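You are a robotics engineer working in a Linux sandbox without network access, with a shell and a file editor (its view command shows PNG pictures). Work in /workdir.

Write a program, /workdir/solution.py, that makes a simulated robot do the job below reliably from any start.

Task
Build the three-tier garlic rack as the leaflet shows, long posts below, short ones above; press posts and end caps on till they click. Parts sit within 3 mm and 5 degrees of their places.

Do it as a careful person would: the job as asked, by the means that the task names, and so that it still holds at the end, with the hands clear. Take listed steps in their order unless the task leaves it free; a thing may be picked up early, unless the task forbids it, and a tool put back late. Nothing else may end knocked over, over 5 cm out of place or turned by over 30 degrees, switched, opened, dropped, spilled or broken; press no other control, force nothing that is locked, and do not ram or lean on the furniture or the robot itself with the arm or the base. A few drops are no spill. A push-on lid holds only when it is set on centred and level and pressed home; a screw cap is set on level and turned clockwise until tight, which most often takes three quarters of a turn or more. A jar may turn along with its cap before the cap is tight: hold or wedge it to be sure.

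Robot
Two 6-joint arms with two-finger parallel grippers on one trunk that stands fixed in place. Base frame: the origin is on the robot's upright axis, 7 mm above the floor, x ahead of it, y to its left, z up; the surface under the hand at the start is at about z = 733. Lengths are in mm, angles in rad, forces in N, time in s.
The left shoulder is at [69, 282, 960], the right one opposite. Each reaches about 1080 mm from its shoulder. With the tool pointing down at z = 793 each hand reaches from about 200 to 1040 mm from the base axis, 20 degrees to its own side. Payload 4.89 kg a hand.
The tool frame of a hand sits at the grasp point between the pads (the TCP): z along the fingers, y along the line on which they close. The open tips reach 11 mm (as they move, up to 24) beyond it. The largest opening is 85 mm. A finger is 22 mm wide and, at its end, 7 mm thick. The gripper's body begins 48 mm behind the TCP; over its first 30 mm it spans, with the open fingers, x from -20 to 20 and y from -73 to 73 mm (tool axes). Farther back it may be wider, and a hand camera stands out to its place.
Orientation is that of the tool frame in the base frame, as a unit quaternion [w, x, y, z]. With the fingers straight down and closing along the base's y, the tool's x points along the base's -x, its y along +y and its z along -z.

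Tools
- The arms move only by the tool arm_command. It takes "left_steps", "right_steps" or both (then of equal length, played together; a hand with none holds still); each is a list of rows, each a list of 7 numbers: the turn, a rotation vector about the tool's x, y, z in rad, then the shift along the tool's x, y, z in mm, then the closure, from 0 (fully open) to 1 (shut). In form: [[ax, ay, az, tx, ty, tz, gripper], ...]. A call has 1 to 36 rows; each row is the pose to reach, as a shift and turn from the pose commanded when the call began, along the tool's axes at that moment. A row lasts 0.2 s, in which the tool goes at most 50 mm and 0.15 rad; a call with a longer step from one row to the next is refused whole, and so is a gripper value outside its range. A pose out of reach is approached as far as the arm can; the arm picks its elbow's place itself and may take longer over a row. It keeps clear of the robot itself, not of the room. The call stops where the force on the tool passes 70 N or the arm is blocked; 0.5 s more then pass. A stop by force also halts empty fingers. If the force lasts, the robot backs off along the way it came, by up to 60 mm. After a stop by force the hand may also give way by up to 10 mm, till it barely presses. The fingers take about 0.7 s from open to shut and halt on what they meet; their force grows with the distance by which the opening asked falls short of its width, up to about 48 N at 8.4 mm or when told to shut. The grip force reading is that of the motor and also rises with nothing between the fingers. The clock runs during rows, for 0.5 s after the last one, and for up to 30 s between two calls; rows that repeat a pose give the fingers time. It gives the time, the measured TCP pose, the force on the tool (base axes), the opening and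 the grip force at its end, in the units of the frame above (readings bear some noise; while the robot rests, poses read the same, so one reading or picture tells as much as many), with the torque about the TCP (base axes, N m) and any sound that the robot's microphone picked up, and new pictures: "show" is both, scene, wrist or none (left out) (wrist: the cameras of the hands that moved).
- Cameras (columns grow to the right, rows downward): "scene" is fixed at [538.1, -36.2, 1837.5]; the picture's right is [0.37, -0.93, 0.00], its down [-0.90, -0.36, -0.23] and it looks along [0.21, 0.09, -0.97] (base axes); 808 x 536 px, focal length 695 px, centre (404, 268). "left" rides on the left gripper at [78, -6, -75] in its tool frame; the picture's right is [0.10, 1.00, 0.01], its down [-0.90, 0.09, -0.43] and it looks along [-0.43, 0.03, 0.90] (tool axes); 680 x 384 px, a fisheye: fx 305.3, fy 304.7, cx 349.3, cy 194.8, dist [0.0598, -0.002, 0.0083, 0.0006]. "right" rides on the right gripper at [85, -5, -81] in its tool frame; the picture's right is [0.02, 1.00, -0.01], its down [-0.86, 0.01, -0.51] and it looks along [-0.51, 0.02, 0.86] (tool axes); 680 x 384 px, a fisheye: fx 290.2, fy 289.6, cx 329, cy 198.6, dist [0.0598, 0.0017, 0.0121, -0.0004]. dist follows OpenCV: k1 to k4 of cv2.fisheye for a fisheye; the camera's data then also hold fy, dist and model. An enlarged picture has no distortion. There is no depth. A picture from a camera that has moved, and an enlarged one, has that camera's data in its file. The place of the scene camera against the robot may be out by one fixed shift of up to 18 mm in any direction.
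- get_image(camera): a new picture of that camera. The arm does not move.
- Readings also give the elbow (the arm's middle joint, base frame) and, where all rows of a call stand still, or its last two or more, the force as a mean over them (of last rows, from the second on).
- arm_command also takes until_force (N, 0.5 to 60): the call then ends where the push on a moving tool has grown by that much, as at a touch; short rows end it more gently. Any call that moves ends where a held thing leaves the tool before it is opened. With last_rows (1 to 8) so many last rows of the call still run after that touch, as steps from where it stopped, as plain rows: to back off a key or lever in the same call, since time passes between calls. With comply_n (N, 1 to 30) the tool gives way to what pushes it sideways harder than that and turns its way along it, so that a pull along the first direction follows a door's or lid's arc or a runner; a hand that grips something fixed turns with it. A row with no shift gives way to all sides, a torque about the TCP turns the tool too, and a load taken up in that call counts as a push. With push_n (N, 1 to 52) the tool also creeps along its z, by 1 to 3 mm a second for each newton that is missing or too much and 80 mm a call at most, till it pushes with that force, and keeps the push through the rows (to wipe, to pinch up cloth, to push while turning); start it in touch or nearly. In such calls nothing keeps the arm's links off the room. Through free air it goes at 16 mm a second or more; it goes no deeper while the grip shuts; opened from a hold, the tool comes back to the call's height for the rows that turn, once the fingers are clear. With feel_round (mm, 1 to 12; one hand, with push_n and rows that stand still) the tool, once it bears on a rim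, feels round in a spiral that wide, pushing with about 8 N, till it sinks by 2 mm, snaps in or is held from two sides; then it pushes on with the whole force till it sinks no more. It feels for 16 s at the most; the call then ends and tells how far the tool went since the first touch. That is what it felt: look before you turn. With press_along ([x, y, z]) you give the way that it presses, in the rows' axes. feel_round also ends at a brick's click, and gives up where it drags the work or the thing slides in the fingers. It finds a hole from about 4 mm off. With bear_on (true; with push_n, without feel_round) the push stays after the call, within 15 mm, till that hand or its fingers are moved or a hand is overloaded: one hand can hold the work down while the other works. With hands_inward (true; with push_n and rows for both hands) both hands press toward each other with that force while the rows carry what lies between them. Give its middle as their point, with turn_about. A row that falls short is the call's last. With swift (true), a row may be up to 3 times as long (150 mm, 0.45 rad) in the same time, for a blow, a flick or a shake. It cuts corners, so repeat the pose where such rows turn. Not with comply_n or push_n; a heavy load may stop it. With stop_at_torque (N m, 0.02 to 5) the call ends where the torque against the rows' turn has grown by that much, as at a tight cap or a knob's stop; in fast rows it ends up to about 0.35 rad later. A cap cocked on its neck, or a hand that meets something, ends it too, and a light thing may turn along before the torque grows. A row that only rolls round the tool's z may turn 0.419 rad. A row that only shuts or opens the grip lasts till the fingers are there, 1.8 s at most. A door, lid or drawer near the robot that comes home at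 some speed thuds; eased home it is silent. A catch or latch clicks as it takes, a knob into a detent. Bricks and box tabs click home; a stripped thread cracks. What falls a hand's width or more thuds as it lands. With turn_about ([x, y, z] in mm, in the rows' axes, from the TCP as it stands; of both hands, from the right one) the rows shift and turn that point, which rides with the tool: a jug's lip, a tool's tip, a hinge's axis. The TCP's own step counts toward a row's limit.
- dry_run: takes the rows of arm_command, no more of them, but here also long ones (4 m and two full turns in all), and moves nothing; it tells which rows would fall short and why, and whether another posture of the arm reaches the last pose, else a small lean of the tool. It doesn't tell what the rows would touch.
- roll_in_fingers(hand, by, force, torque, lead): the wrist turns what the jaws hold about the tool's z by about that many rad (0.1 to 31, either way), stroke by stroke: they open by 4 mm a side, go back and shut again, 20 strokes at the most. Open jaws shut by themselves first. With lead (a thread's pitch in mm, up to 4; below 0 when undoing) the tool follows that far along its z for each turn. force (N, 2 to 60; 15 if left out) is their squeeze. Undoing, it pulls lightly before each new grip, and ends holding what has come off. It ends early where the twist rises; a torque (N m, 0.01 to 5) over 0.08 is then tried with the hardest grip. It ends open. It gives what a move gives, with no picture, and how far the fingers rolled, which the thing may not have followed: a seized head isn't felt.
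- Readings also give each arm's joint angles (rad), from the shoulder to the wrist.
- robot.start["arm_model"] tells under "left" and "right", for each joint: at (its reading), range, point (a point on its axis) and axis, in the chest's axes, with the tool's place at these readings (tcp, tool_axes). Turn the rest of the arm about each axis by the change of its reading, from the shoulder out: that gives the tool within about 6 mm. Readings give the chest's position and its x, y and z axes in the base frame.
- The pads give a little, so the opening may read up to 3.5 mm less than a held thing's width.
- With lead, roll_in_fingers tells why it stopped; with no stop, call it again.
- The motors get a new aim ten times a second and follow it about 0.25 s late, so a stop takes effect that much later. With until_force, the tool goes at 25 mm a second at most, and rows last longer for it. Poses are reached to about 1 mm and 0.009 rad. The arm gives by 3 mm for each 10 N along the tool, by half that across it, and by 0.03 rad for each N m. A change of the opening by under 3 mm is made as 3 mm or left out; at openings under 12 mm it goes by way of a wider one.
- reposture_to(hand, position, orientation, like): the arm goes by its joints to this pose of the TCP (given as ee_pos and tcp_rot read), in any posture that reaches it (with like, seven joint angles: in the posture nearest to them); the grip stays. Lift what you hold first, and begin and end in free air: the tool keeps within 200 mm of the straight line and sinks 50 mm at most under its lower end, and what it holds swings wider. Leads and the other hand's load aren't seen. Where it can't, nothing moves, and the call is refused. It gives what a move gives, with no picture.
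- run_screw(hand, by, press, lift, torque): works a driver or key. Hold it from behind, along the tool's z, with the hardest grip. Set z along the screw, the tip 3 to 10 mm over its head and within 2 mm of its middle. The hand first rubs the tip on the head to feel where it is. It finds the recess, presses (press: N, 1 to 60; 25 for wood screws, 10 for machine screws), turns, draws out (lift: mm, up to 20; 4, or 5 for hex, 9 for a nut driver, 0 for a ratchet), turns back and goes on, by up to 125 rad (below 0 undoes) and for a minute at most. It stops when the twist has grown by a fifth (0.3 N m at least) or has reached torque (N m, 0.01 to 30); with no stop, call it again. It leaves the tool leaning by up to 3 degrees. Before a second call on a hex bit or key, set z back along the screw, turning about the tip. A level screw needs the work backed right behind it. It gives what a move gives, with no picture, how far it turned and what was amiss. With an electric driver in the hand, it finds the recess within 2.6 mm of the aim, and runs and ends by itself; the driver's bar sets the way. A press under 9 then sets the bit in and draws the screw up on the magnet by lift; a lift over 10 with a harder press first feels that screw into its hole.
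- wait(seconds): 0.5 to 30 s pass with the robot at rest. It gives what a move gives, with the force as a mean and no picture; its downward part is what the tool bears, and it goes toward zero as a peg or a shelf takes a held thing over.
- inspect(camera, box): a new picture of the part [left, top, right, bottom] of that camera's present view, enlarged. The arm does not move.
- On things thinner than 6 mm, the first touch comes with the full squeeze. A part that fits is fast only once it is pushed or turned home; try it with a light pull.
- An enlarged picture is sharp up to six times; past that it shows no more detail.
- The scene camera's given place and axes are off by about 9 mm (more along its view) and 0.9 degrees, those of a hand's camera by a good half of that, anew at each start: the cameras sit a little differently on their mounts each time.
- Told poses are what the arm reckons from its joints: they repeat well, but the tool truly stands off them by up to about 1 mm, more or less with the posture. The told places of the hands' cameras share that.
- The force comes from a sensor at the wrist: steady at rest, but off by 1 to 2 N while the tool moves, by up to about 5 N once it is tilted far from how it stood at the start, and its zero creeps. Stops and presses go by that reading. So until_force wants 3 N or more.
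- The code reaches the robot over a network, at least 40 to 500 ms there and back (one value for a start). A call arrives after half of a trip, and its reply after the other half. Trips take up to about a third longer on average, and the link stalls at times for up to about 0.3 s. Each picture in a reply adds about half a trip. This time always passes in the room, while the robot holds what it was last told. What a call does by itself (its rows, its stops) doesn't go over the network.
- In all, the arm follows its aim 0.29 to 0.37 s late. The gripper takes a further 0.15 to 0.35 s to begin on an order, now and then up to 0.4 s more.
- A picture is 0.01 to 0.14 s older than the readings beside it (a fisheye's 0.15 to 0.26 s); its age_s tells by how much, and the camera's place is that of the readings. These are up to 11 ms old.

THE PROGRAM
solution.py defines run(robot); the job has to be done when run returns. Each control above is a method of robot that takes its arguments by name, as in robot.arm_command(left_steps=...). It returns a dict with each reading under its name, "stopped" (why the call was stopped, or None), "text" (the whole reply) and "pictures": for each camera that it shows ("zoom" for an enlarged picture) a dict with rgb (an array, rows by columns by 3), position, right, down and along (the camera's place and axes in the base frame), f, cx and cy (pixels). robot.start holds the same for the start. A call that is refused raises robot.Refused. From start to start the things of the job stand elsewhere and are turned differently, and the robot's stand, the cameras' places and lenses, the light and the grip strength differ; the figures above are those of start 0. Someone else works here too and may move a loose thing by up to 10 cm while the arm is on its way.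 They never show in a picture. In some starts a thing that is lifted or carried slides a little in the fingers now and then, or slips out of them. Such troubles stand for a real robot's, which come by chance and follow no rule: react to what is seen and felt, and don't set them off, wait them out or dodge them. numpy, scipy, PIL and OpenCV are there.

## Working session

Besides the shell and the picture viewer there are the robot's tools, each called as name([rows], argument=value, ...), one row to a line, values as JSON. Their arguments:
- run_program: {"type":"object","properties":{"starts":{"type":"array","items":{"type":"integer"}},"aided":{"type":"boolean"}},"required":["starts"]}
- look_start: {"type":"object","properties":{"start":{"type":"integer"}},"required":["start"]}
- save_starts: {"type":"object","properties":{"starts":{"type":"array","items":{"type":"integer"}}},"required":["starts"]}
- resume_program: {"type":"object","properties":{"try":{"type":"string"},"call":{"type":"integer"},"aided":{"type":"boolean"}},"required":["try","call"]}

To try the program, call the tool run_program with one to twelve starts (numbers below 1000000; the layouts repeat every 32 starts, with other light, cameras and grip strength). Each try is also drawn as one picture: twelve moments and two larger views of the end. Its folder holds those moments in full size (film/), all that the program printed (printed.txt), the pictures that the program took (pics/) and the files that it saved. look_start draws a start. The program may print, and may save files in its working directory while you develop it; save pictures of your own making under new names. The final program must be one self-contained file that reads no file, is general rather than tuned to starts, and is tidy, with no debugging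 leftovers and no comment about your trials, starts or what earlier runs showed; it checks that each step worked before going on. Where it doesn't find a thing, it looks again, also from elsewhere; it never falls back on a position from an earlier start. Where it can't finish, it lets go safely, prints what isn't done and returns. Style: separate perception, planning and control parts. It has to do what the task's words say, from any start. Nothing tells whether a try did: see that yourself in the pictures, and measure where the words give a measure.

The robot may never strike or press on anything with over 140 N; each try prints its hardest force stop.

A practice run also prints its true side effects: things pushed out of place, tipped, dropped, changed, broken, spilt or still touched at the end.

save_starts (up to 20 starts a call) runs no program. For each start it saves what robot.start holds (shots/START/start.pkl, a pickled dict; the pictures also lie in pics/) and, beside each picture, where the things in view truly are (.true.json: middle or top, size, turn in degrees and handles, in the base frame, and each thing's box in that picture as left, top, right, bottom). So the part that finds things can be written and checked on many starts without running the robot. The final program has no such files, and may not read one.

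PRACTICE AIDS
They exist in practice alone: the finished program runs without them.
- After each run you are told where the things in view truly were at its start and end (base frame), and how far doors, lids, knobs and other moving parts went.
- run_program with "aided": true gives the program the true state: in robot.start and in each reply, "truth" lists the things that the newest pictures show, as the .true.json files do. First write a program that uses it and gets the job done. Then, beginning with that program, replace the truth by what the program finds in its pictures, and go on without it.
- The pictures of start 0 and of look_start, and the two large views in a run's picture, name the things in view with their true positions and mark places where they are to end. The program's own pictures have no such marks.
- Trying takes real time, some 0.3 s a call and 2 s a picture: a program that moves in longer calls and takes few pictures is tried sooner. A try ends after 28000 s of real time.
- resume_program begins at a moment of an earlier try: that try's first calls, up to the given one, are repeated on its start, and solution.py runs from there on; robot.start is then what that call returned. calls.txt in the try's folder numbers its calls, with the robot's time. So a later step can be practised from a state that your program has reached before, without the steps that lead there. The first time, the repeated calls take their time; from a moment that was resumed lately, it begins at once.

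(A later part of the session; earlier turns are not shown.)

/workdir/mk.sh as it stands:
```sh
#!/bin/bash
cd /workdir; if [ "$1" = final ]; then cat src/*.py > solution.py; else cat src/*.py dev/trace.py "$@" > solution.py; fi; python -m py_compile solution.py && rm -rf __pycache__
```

run_program(starts=[430,439,440,441,442,443,444,445,446,447], aided=true)

```text
start 430: the program ran to its end; ended at 639 s after 277 calls; force stops 0; side effects: none; picture: runs/027_start430/film.png
truly, at the start (base frame, mm): green basket middle [918.0, -79.0, 760.0], turned 73.0 degrees; yellow basket middle [871.0, 210.0, 760.0], turned 15.0 degrees; red basket middle [899.0, -399.0, 760.0], turned -92.0 degrees; long post middle [852.0, -195.0, 781.0], turned -44.0 degrees; long post middle [746.0, -25.0, 781.0], turned 8.0 degrees; long post middle [988.0, 57.0, 781.0], turned 21.0 degrees; long post middle [840.0, 56.0, 781.0], turned 39.0 degrees; short post middle [784.0, -179.0, 743.0], turned -156.0 degrees; short post middle [819.0, -251.0, 769.0], turned -31.0 degrees; short post middle [797.0, 86.0, 769.0], turned 19.0 degrees; short post middle [914.0, -251.0, 769.0], turned -43.0 degrees; end cap middle [793.0, 35.0, 744.0], turned -25.0 degrees; end cap middle [800.0, -12.0, 744.0], turned 167.0 degrees; end cap middle [763.0, -65.0, 744.0], turned -74.0 degrees; end cap middle [771.0, -329.0, 744.0], turned -91.0 degrees
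truly, at the end (base frame, mm): green basket middle [920.0, -78.0, 760.0], turned 73.0 degrees; yellow basket middle [920.0, -78.0, 887.0], turned 73.0 degrees; red basket middle [921.0, -78.0, 990.0], turned -107.0 degrees; long post middle [838.0, -140.0, 824.0], turned -31.0 degrees; long post middle [954.0, -175.0, 824.0], turned 7.0 degrees; long post middle [1001.0, -17.0, 824.0], turned 4.0 degrees; long post middle [886.0, 18.0, 824.0], turned 38.0 degrees; short post middle [1002.0, -17.0, 939.0], turned 58.0 degrees; short post middle [954.0, -174.0, 939.0], turned -19.0 degrees; short post middle [886.0, 18.0, 939.0], turned 18.0 degrees; short post middle [839.0, -140.0, 939.0], turned -29.0 degrees; end cap middle [887.0, 18.0, 1017.0], turned -57.0 degrees; end cap middle [1002.0, -16.0, 1017.0], turned 136.0 degrees; end cap middle [955.0, -174.0, 1017.0], turned -76.0 degrees; end cap middle [840.0, -139.0, 1017.0], turned -63.0 degrees
Looking again: the cap isn't where it was.
Looking again: the cap isn't where it was.
The rack is built.

start 439: the program ran to its end; ended at 468 s after 205 calls; force stops 0; side effects: none; picture: runs/027_start439/film.png
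truly, at the start (base frame, mm): green basket middle [901.0, -85.0, 765.0], turned -46.0 degrees; red basket middle [853.0, -404.0, 765.0], turned 141.0 degrees; yellow basket middle [909.0, 263.0, 765.0], turned 19.0 degrees; long post middle [988.0, 79.0, 788.0], turned -9.0 degrees; long post middle [723.0, -296.0, 788.0], turned 15.0 degrees; long post middle [817.0, 106.0, 788.0], turned 3.0 degrees; long post middle [797.0, -210.0, 788.0], turned 35.0 degrees; short post middle [924.0, 93.0, 775.0], turned -7.0 degrees; short post middle [1021.0, -271.0, 775.0], turned -22.0 degrees; short post middle [861.0, -207.0, 775.0], turned -9.0 degrees; short post middle [781.0, 49.0, 775.0], turned 23.0 degrees; end cap middle [744.0, 17.0, 749.0], turned 4.0 degrees; end cap middle [738.0, -27.0, 749.0], turned -123.0 degrees; end cap middle [757.0, -77.0, 749.0], turned -5.0 degrees; end cap middle [733.0, -219.0, 749.0], turned -10.0 degrees
truly, at the end (base frame, mm): green basket middle [902.0, -84.0, 765.0], turned -45.0 degrees; red basket middle [902.0, -84.0, 898.0], turned 135.0 degrees; yellow basket middle [903.0, -83.0, 1004.0], turned -45.0 degrees; long post middle [886.0, 20.0, 832.0], turned -10.0 degrees; long post middle [917.0, -189.0, 832.0], turned 15.0 degrees; long post middle [1006.0, -101.0, 832.0], turned -12.0 degrees; long post middle [797.0, -67.0, 832.0], turned 49.0 degrees; short post middle [798.0, -67.0, 951.0], turned 7.0 degrees; short post middle [1007.0, -100.0, 951.0], turned -9.0 degrees; short post middle [887.0, 21.0, 951.0], turned -69.0 degrees; short post middle [918.0, -188.0, 951.0], turned -6.0 degrees; end cap middle [918.0, -188.0, 1032.0], turned -42.0 degrees; end cap middle [887.0, 21.0, 1032.0], turned -154.0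 degrees; end cap middle [1007.0, -100.0, 1032.0], turned -35.0 degrees; end cap middle [798.0, -66.0, 1032.0], turned -9.0 degrees
The rack is built.

start 440: the program ran to its end; ended at 736 s after 307 calls; force stops 0; side effects: none; picture: runs/027_start440/film.png
truly, at the start (base frame, mm): green basket middle [892.0, 43.0, 761.0], turned 162.0 degrees; yellow basket middle [810.0, -236.0, 761.0], turned 17.0 degrees; red basket middle [746.0, 373.0, 761.0], turned 35.0 degrees; long post middle [694.0, 206.0, 784.0], turned 9.0 degrees; long post middle [812.0, -77.0, 784.0], turned 33.0 degrees; long post middle [794.0, -117.0, 784.0], turned -8.0 degrees; long post middle [752.0, 191.0, 784.0], turned 10.0 degrees; short post middle [706.0, -46.0, 744.0], turned -64.0 degrees; short post middle [837.0, 209.0, 771.0], turned -15.0 degrees; short post middle [625.0, 225.0, 771.0], turned 19.0 degrees; short post middle [693.0, -127.0, 771.0], turned 21.0 degrees; end cap middle [719.0, 64.0, 746.0], turned -29.0 degrees; end cap middle [665.0, 104.0, 746.0], turned -13.0 degrees; end cap middle [670.0, 49.0, 746.0], turned -170.0 degrees; end cap middle [632.0, -29.0, 746.0], turned 160.0 degrees
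truly, at the end (base frame, mm): green basket middle [853.0, 51.0, 761.0], turned -121.0 degrees; yellow basket middle [854.0, 51.0, 892.0], turned 58.0 degrees; red basket middle [854.0, 51.0, 997.0], turned 58.0 degrees; long post middle [844.0, 156.0, 827.0], turned 146.0 degrees; long post middle [757.0, 11.0, 827.0], turned 16.0 degrees; long post middle [862.0, -53.0, 827.0], turned -10.0 degrees; long post middle [950.0, 91.0, 827.0], turned 8.0 degrees; short post middle [862.0, -53.0, 945.0], turned 89.0 degrees; short post middle [950.0, 91.0, 945.0], turned -2.0 degrees; short post middle [845.0, 155.0, 945.0], turned 3.0 degrees; short post middle [757.0, 12.0, 945.0], turned 35.0 degrees; end cap middle [863.0, -53.0, 1025.0], turned -34.0 degrees; end cap middle [951.0, 91.0, 1025.0], turned -45.0 degrees; end cap middle [757.0, 12.0, 1025.0], turned 172.0 degrees; end cap middle [846.0, 156.0, 1025.0], turned 114.0 degrees
Looking again: the long post slipped out of the fingers.
Looking again: the long post slipped out of the fingers.
The rack is built.

start 441: the program ran to its end; ended at 470 s after 206 calls; force stops 0; side effects: none; picture: runs/027_start441/film.png
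truly, at the start (base frame, mm): green basket middle [851.0, -116.0, 776.0], turned 37.0 degrees; red basket middle [843.0, 289.0, 776.0], turned -25.0 degrees; yellow basket middle [773.0, -494.0, 776.0], turned -164.0 degrees; long post middle [681.0, 61.0, 799.0], turned 38.0 degrees; long post middle [653.0, -24.0, 799.0], turned -13.0 degrees; long post middle [914.0, -282.0, 799.0], turned 11.0 degrees; long post middle [779.0, -319.0, 799.0], turned -18.0 degrees; short post middle [650.0, -252.0, 786.0], turned 2.0 degrees; short post middle [845.0, 52.0, 786.0], turned 2.0 degrees; short post middle [917.0, 84.0, 786.0], turned -15.0 degrees; short post middle [740.0, -314.0, 786.0], turned -23.0 degrees; end cap middle [802.0, 62.0, 760.0], turned 16.0 degrees; end cap middle [690.0, -73.0, 760.0], turned 2.0 degrees; end cap middle [645.0, -115.0, 760.0], turned -25.0 degrees; end cap middle [676.0, -191.0, 760.0], turned -57.0 degrees
truly, at the end (base frame, mm): green basket middle [851.0, -116.0, 776.0], turned 38.0 degrees; red basket middle [851.0, -116.0, 911.0], turned 38.0 degrees; yellow basket middle [852.0, -117.0, 1018.0], turned -142.0 degrees; long post middle [881.0, -14.0, 844.0], turned 30.0 degrees; long post middle [821.0, -219.0, 844.0], turned -35.0 degrees; long post middle [958.0, -114.0, 844.0], turned 19.0 degrees; long post middle [744.0, -119.0, 844.0], turned -10.0 degrees; short post middle [822.0, -219.0, 964.0], turned 9.0 degrees; short post middle [958.0, -113.0, 964.0], turned 56.0 degrees; short post middle [881.0, -13.0, 964.0], turned -22.0 degrees; short post middle [744.0, -119.0, 964.0], turned -16.0 degrees; end cap middle [959.0, -114.0, 1046.0], turned -21.0 degrees; end cap middle [822.0, -220.0, 1046.0],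 turned 70.0 degrees; end cap middle [881.0, -14.0, 1046.0], turned -16.0 degrees; end cap middle [745.0, -120.0, 1046.0], turned -79.0 degrees
The rack is built.

start 442: the program ran to its end; ended at 588 s after 237 calls; force stops 0; side effects: none; picture: runs/027_start442/film.png
truly, at the start (base frame, mm): green basket middle [888.0, 107.0, 777.0], turned 19.0 degrees; red basket middle [817.0, -356.0, 777.0], turned 44.0 degrees; yellow basket middle [687.0, 480.0, 777.0], turned 65.0 degrees; long post middle [746.0, 337.0, 800.0], turned 0.0 degrees; long post middle [722.0, -55.0, 800.0], turned -35.0 degrees; long post middle [732.0, 240.0, 800.0], turned -20.0 degrees; long post middle [791.0, 235.0, 800.0], turned -10.0 degrees; short post middle [734.0, -183.0, 759.0], turned 176.0 degrees; short post middle [721.0, 188.0, 786.0], turned -38.0 degrees; short post middle [838.0, -115.0, 786.0], turned 24.0 degrees; short post middle [879.0, -77.0, 759.0], turned -100.0 degrees; end cap middle [676.0, 206.0, 760.0], turned -4.0 degrees; end cap middle [762.0, 69.0, 760.0], turned -49.0 degrees; end cap middle [662.0, 96.0, 760.0], turned 48.0 degrees; end cap middle [663.0, -90.0, 760.0], turned 159.0 degrees
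truly, at the end (base frame, mm): green basket middle [889.0, 107.0, 777.0], turned 19.0 degrees; red basket middle [889.0, 107.0, 912.0], turned 19.0 degrees; yellow basket middle [890.0, 107.0, 1021.0], turned 19.0 degrees; long post middle [827.0, 19.0, 844.0], turned -26.0 degrees; long post middle [992.0, 75.0, 844.0], turned -16.0 degrees; long post middle [785.0, 140.0, 844.0], turned -32.0 degrees; long post middle [951.0, 196.0, 844.0], turned -21.0 degrees; short post middle [952.0, 196.0, 967.0], turned 79.0 degrees; short post middle [786.0, 140.0, 967.0], turned -65.0 degrees; short post middle [827.0, 19.0, 967.0], turned 27.0 degrees; short post middle [993.0, 75.0, 967.0], turned 139.0 degrees; end cap middle [787.0, 140.0, 1049.0], turned -28.0 degrees; end cap middle [993.0, 75.0, 1049.0], turned -90.0 degrees; end cap middle [828.0, 19.0, 1049.0], turned 22.0 degrees; end cap middle [952.0, 196.0, 1049.0], turned 178.0 degrees
Looking again: the fingers didn't close on the short post.
The rack is built.

start 443: the program ran to its end; ended at 565 s after 228 calls; force stops 0; side effects: none; picture: runs/027_start443/film.png
truly, at the start (base frame, mm): green basket middle [925.0, 103.0, 765.0], turned -4.0 degrees; yellow basket middle [899.0, 475.0, 765.0], turned -60.0 degrees; red basket middle [923.0, -260.0, 765.0], turned 52.0 degrees; long post middle [757.0, 264.0, 787.0], turned 7.0 degrees; long post middle [935.0, -69.0, 787.0], turned 55.0 degrees; long post middle [1035.0, -43.0, 787.0], turned -1.0 degrees; long post middle [904.0, 313.0, 787.0], turned 14.0 degrees; short post middle [790.0, 14.0, 774.0], turned 9.0 degrees; short post middle [829.0, -70.0, 774.0], turned 39.0 degrees; short post middle [815.0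, 310.0, 774.0], turned -4.0 degrees; short post middle [939.0, 215.0, 774.0], turned 39.0 degrees; end cap middle [799.0, 221.0, 750.0], turned -15.0 degrees; end cap middle [846.0, 234.0, 750.0], turned -63.0 degrees; end cap middle [787.0, 138.0, 750.0], turned 125.0 degrees; end cap middle [769.0, 61.0, 750.0], turned -96.0 degrees
truly, at the end (base frame, mm): green basket middle [902.0, 75.0, 765.0], turned -90.0 degrees; yellow basket middle [902.0, 76.0, 891.0], turned -89.0 degrees; red basket middle [903.0, 75.0, 993.0], turned 91.0 degrees; long post middle [842.0, 157.0, 828.0], turned -9.0 degrees; long post middle [843.0, -6.0, 828.0], turned 55.0 degrees; long post middle [962.0, -6.0, 828.0], turned -31.0 degrees; long post middle [961.0, 157.0, 828.0], turned 0.0 degrees; short post middle [962.0, -5.0, 942.0], turned 25.0 degrees; short post middle [843.0, -6.0, 942.0], turned -81.0 degrees; short post middle [842.0, 156.0, 942.0], turned -19.0 degrees; short post middle [961.0, 157.0, 942.0], turned 70.0 degrees; end cap middle [842.0, 156.0, 1019.0], turned -59.0 degrees; end cap middle [844.0, -7.0, 1019.0], turned -105.0 degrees; end cap middle [963.0, -6.0, 1019.0], turned 125.0 degrees; end cap middle [961.0, 157.0, 1019.0], turned -110.0 degrees
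The rack is built.

start 444: the program ran to its end; ended at 506 s after 235 calls; force stops 0; side effects: none; picture: runs/027_start444/film.png
truly, at the start (base frame, mm): green basket middle [851.0, -7.0, 760.0], turned 76.0 degrees; red basket middle [837.0, 374.0, 760.0], turned 132.0 degrees; yellow basket middle [894.0, -395.0, 760.0], turned -99.0 degrees; long post middle [944.0, -192.0, 782.0], turned 34.0 degrees; long post middle [771.0, 184.0, 782.0], turned 9.0 degrees; long post middle [782.0, -172.0, 782.0], turned -11.0 degrees; long post middle [808.0, 203.0, 782.0], turned -1.0 degrees; short post middle [660.0, -196.0, 743.0], turned -106.0 degrees; short post middle [977.0, 168.0, 769.0], turned -24.0 degrees; short post middle [815.0, -146.0, 769.0], turned -24.0 degrees; short post middle [680.0, 112.0, 769.0], turned 11.0 degrees; end cap middle [744.0, 76.0, 744.0], turned -9.0 degrees; end cap middle [690.0, 71.0, 744.0], turned 96.0 degrees; end cap middle [688.0, -12.0, 744.0], turned -1.0 degrees; end cap middle [746.0, -152.0, 744.0], turned 90.0 degrees
truly, at the end (base frame, mm): green basket middle [852.0, -7.0, 760.0], turned 76.0 degrees; red basket middle [852.0, -7.0, 893.0], turned 76.0 degrees; yellow basket middle [853.0, -7.0, 1000.0], turned -104.0 degrees; long post middle [892.0, -106.0, 827.0], turned 50.0 degrees; long post middle [933.0, 61.0, 827.0], turned -19.0 degrees; long post middle [770.0, -76.0, 827.0], turned -10.0 degrees; long post middle [811.0, 91.0, 827.0], turned -15.0 degrees; short post middle [893.0, -106.0, 947.0], turned 106.0 degrees; short post middle [934.0, 62.0, 947.0], turned -38.0 degrees; short post middle [771.0, -76.0, 947.0], turned -53.0 degrees; short post middle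 [811.0, 91.0, 947.0], turned 42.0 degrees; end cap middle [934.0, 62.0, 1028.0], turned -40.0 degrees; end cap middle [894.0, -106.0, 1028.0], turned 82.0 degrees; end cap middle [812.0, 91.0, 1028.0], turned -30.0 degrees; end cap middle [771.0, -76.0, 1028.0], turned 104.0 degrees
The rack is built.

start 445: the program ran to its end; ended at 512 s after 238 calls; force stops 0; side effects: none; picture: runs/027_start445/film.png
truly, at the start (base frame, mm): green basket middle [901.0, -49.0, 761.0], turned 5.0 degrees; yellow basket middle [782.0, 390.0, 761.0], turned 65.0 degrees; red basket middle [917.0, -322.0, 761.0], turned -36.0 degrees; long post middle [846.0, 176.0, 783.0], turned -44.0 degrees; long post middle [859.0, -154.0, 783.0], turned -7.0 degrees; long post middle [734.0, -239.0, 783.0], turned -39.0 degrees; long post middle [767.0, 135.0, 783.0], turned 2.0 degrees; short post middle [752.0, 79.0, 770.0], turned -45.0 degrees; short post middle [728.0, 127.0, 770.0], turned -4.0 degrees; short post middle [671.0, -164.0, 770.0], turned 45.0 degrees; short post middle [745.0, -193.0, 770.0], turned 28.0 degrees; end cap middle [686.0, 46.0, 746.0], turned -152.0 degrees; end cap middle [765.0, 17.0, 746.0], turned -20.0 degrees; end cap middle [684.0, -56.0, 746.0], turned 174.0 degrees; end cap middle [687.0, -225.0, 746.0], turned 114.0 degrees
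truly, at the end (base frame, mm): green basket middle [876.0, -25.0, 761.0], turned 90.0 degrees; yellow basket middle [877.0, -26.0, 890.0], turned -90.0 degrees; red basket middle [877.0, -26.0, 993.0], turned 90.0 degrees; long post middle [816.0, 58.0, 826.0], turned -45.0 degrees; long post middle [815.0, -108.0, 826.0], turned -8.0 degrees; long post middle [937.0, 58.0, 826.0], turned 7.0 degrees; long post middle [936.0, -108.0, 826.0], turned -14.0 degrees; short post middle [938.0, 57.0, 942.0], turned -15.0 degrees; short post middle [937.0, -109.0, 942.0], turned -20.0 degrees; short post middle [816.0, 58.0, 942.0], turned 59.0 degrees; short post middle [815.0, -108.0, 942.0], turned 28.0 degrees; end cap middle [937.0, -109.0, 1020.0], turned -152.0 degrees; end cap middle [938.0, 57.0, 1020.0], turned -34.0 degrees; end cap middle [817.0, 57.0, 1020.0], turned 159.0 degrees; end cap middle [816.0, -109.0, 1020.0], turned 158.0 degrees
The rack is built.

start 446: the program ran to its end; ended at 795 s after 289 calls; force stops 0; side effects: none; picture: runs/027_start446/film.png
truly, at the start (base frame, mm): green basket middle [924.0, 50.0, 760.0], turned 6.0 degrees; yellow basket middle [881.0, 401.0, 760.0], turned 115.0 degrees; red basket middle [831.0, -268.0, 760.0], turned -113.0 degrees; long post middle [666.0, 220.0, 780.0], turned -12.0 degrees; long post middle [721.0, 161.0, 780.0], turned -17.0 degrees; long post middle [824.0, -136.0, 780.0], turned -26.0 degrees; long post middle [910.0, 223.0, 780.0], turned 6.0 degrees; short post middle [701.0, -100.0, 744.0], turned 119.0 degrees; short post middle [788.0, 195.0, 768.0], turned -5.0 degrees; short post middle [879.0, -113.0, 744.0], turned -171.0 degrees; short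 post middle [994.0, -91.0, 744.0], turned -91.0 degrees; end cap middle [779.0, 79.0, 745.0], turned -144.0 degrees; end cap middle [738.0, 224.0, 745.0], turned -104.0 degrees; end cap middle [684.0, 170.0, 745.0], turned -55.0 degrees; end cap middle [793.0, 5.0, 745.0], turned 32.0 degrees
truly, at the end (base frame, mm): green basket middle [901.0, 53.0, 760.0], turned 91.0 degrees; yellow basket middle [902.0, 53.0, 880.0], turned 91.0 degrees; red basket middle [903.0, 53.0, 977.0], turned -89.0 degrees; long post middle [844.0, 130.0, 820.0], turned -26.0 degrees; long post middle [959.0, -24.0, 820.0], turned -31.0 degrees; long post middle [845.0, -26.0, 820.0], turned -63.0 degrees; long post middle [957.0, 131.0, 820.0], turned -9.0 degrees; short post middle [960.0, -24.0, 928.0], turned 120.0 degrees; short post middle [844.0, 130.0, 928.0], turned -20.0 degrees; short post middle [846.0, -25.0, 928.0], turned 105.0 degrees; short post middle [958.0, 131.0, 928.0], turned -142.0 degrees; end cap middle [959.0, 131.0, 1002.0], turned -159.0 degrees; end cap middle [845.0, 130.0, 1002.0], turned -149.0 degrees; end cap middle [847.0, -25.0, 1002.0], turned -10.0 degrees; end cap middle [960.0, -24.0, 1002.0], turned 46.0 degrees
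Looking again: the cap slipped out of the fingers.
The rack is built.

start 447: the program ran to its end; ended at 575 s after 250 calls; force stops 0; side effects: none; picture: runs/027_start447/film.png
truly, at the start (base frame, mm): green basket middle [971.0, -50.0, 769.0], turned -10.0 degrees; red basket middle [869.0, -372.0, 769.0], turned -13.0 degrees; yellow basket middle [813.0, 373.0, 769.0], turned 117.0 degrees; long post middle [742.0, -305.0, 791.0], turned -2.0 degrees; long post middle [883.0, 181.0, 791.0], turned -25.0 degrees; long post middle [732.0, -208.0, 791.0], turned -7.0 degrees; long post middle [786.0, -99.0, 791.0], turned -4.0 degrees; short post middle [882.0, -231.0, 778.0], turned -38.0 degrees; short post middle [738.0, 88.0, 778.0], turned -47.0 degrees; short post middle [837.0, 82.0, 778.0], turned -37.0 degrees; short post middle [826.0, 150.0, 778.0], turned 7.0 degrees; end cap middle [706.0, 218.0, 753.0], turned -14.0 degrees; end cap middle [687.0, -132.0, 753.0], turned -3.0 degrees; end cap middle [732.0, -55.0, 753.0], turned 27.0 degrees; end cap middle [658.0, -288.0, 753.0], turned -129.0 degrees
truly, at the end (base frame, mm): green basket middle [876.0, -50.0, 769.0], turned -60.0 degrees; red basket middle [876.0, -49.0, 899.0], turned -60.0 degrees; yellow basket middle [877.0, -49.0, 1003.0], turned 120.0 degrees; long post middle [865.0, -153.0, 834.0], turned 13.0 degrees; long post middle [887.0, 54.0, 834.0], turned -40.0 degrees; long post middle [780.0, -8.0, 834.0], turned 14.0 degrees; long post middle [971.0, -91.0, 834.0], turned -3.0 degrees; short post middle [971.0, -91.0, 951.0], turned -38.0 degrees; short post middle [864.0, -153.0, 951.0], turned -61.0 degrees; short post middle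 [887.0, 54.0, 951.0], turned 22.0 degrees; short post middle [781.0, -7.0, 951.0], turned 7.0 degrees; end cap middle [782.0, -7.0, 1031.0], turned -17.0 degrees; end cap middle [888.0, 54.0, 1031.0], turned 44.0 degrees; end cap middle [971.0, -91.0, 1031.0], turned 41.0 degrees; end cap middle [865.0, -152.0, 1031.0], turned -144.0 degrees
Looking again: the fingers didn't close on the cap.
The rack is built.
```

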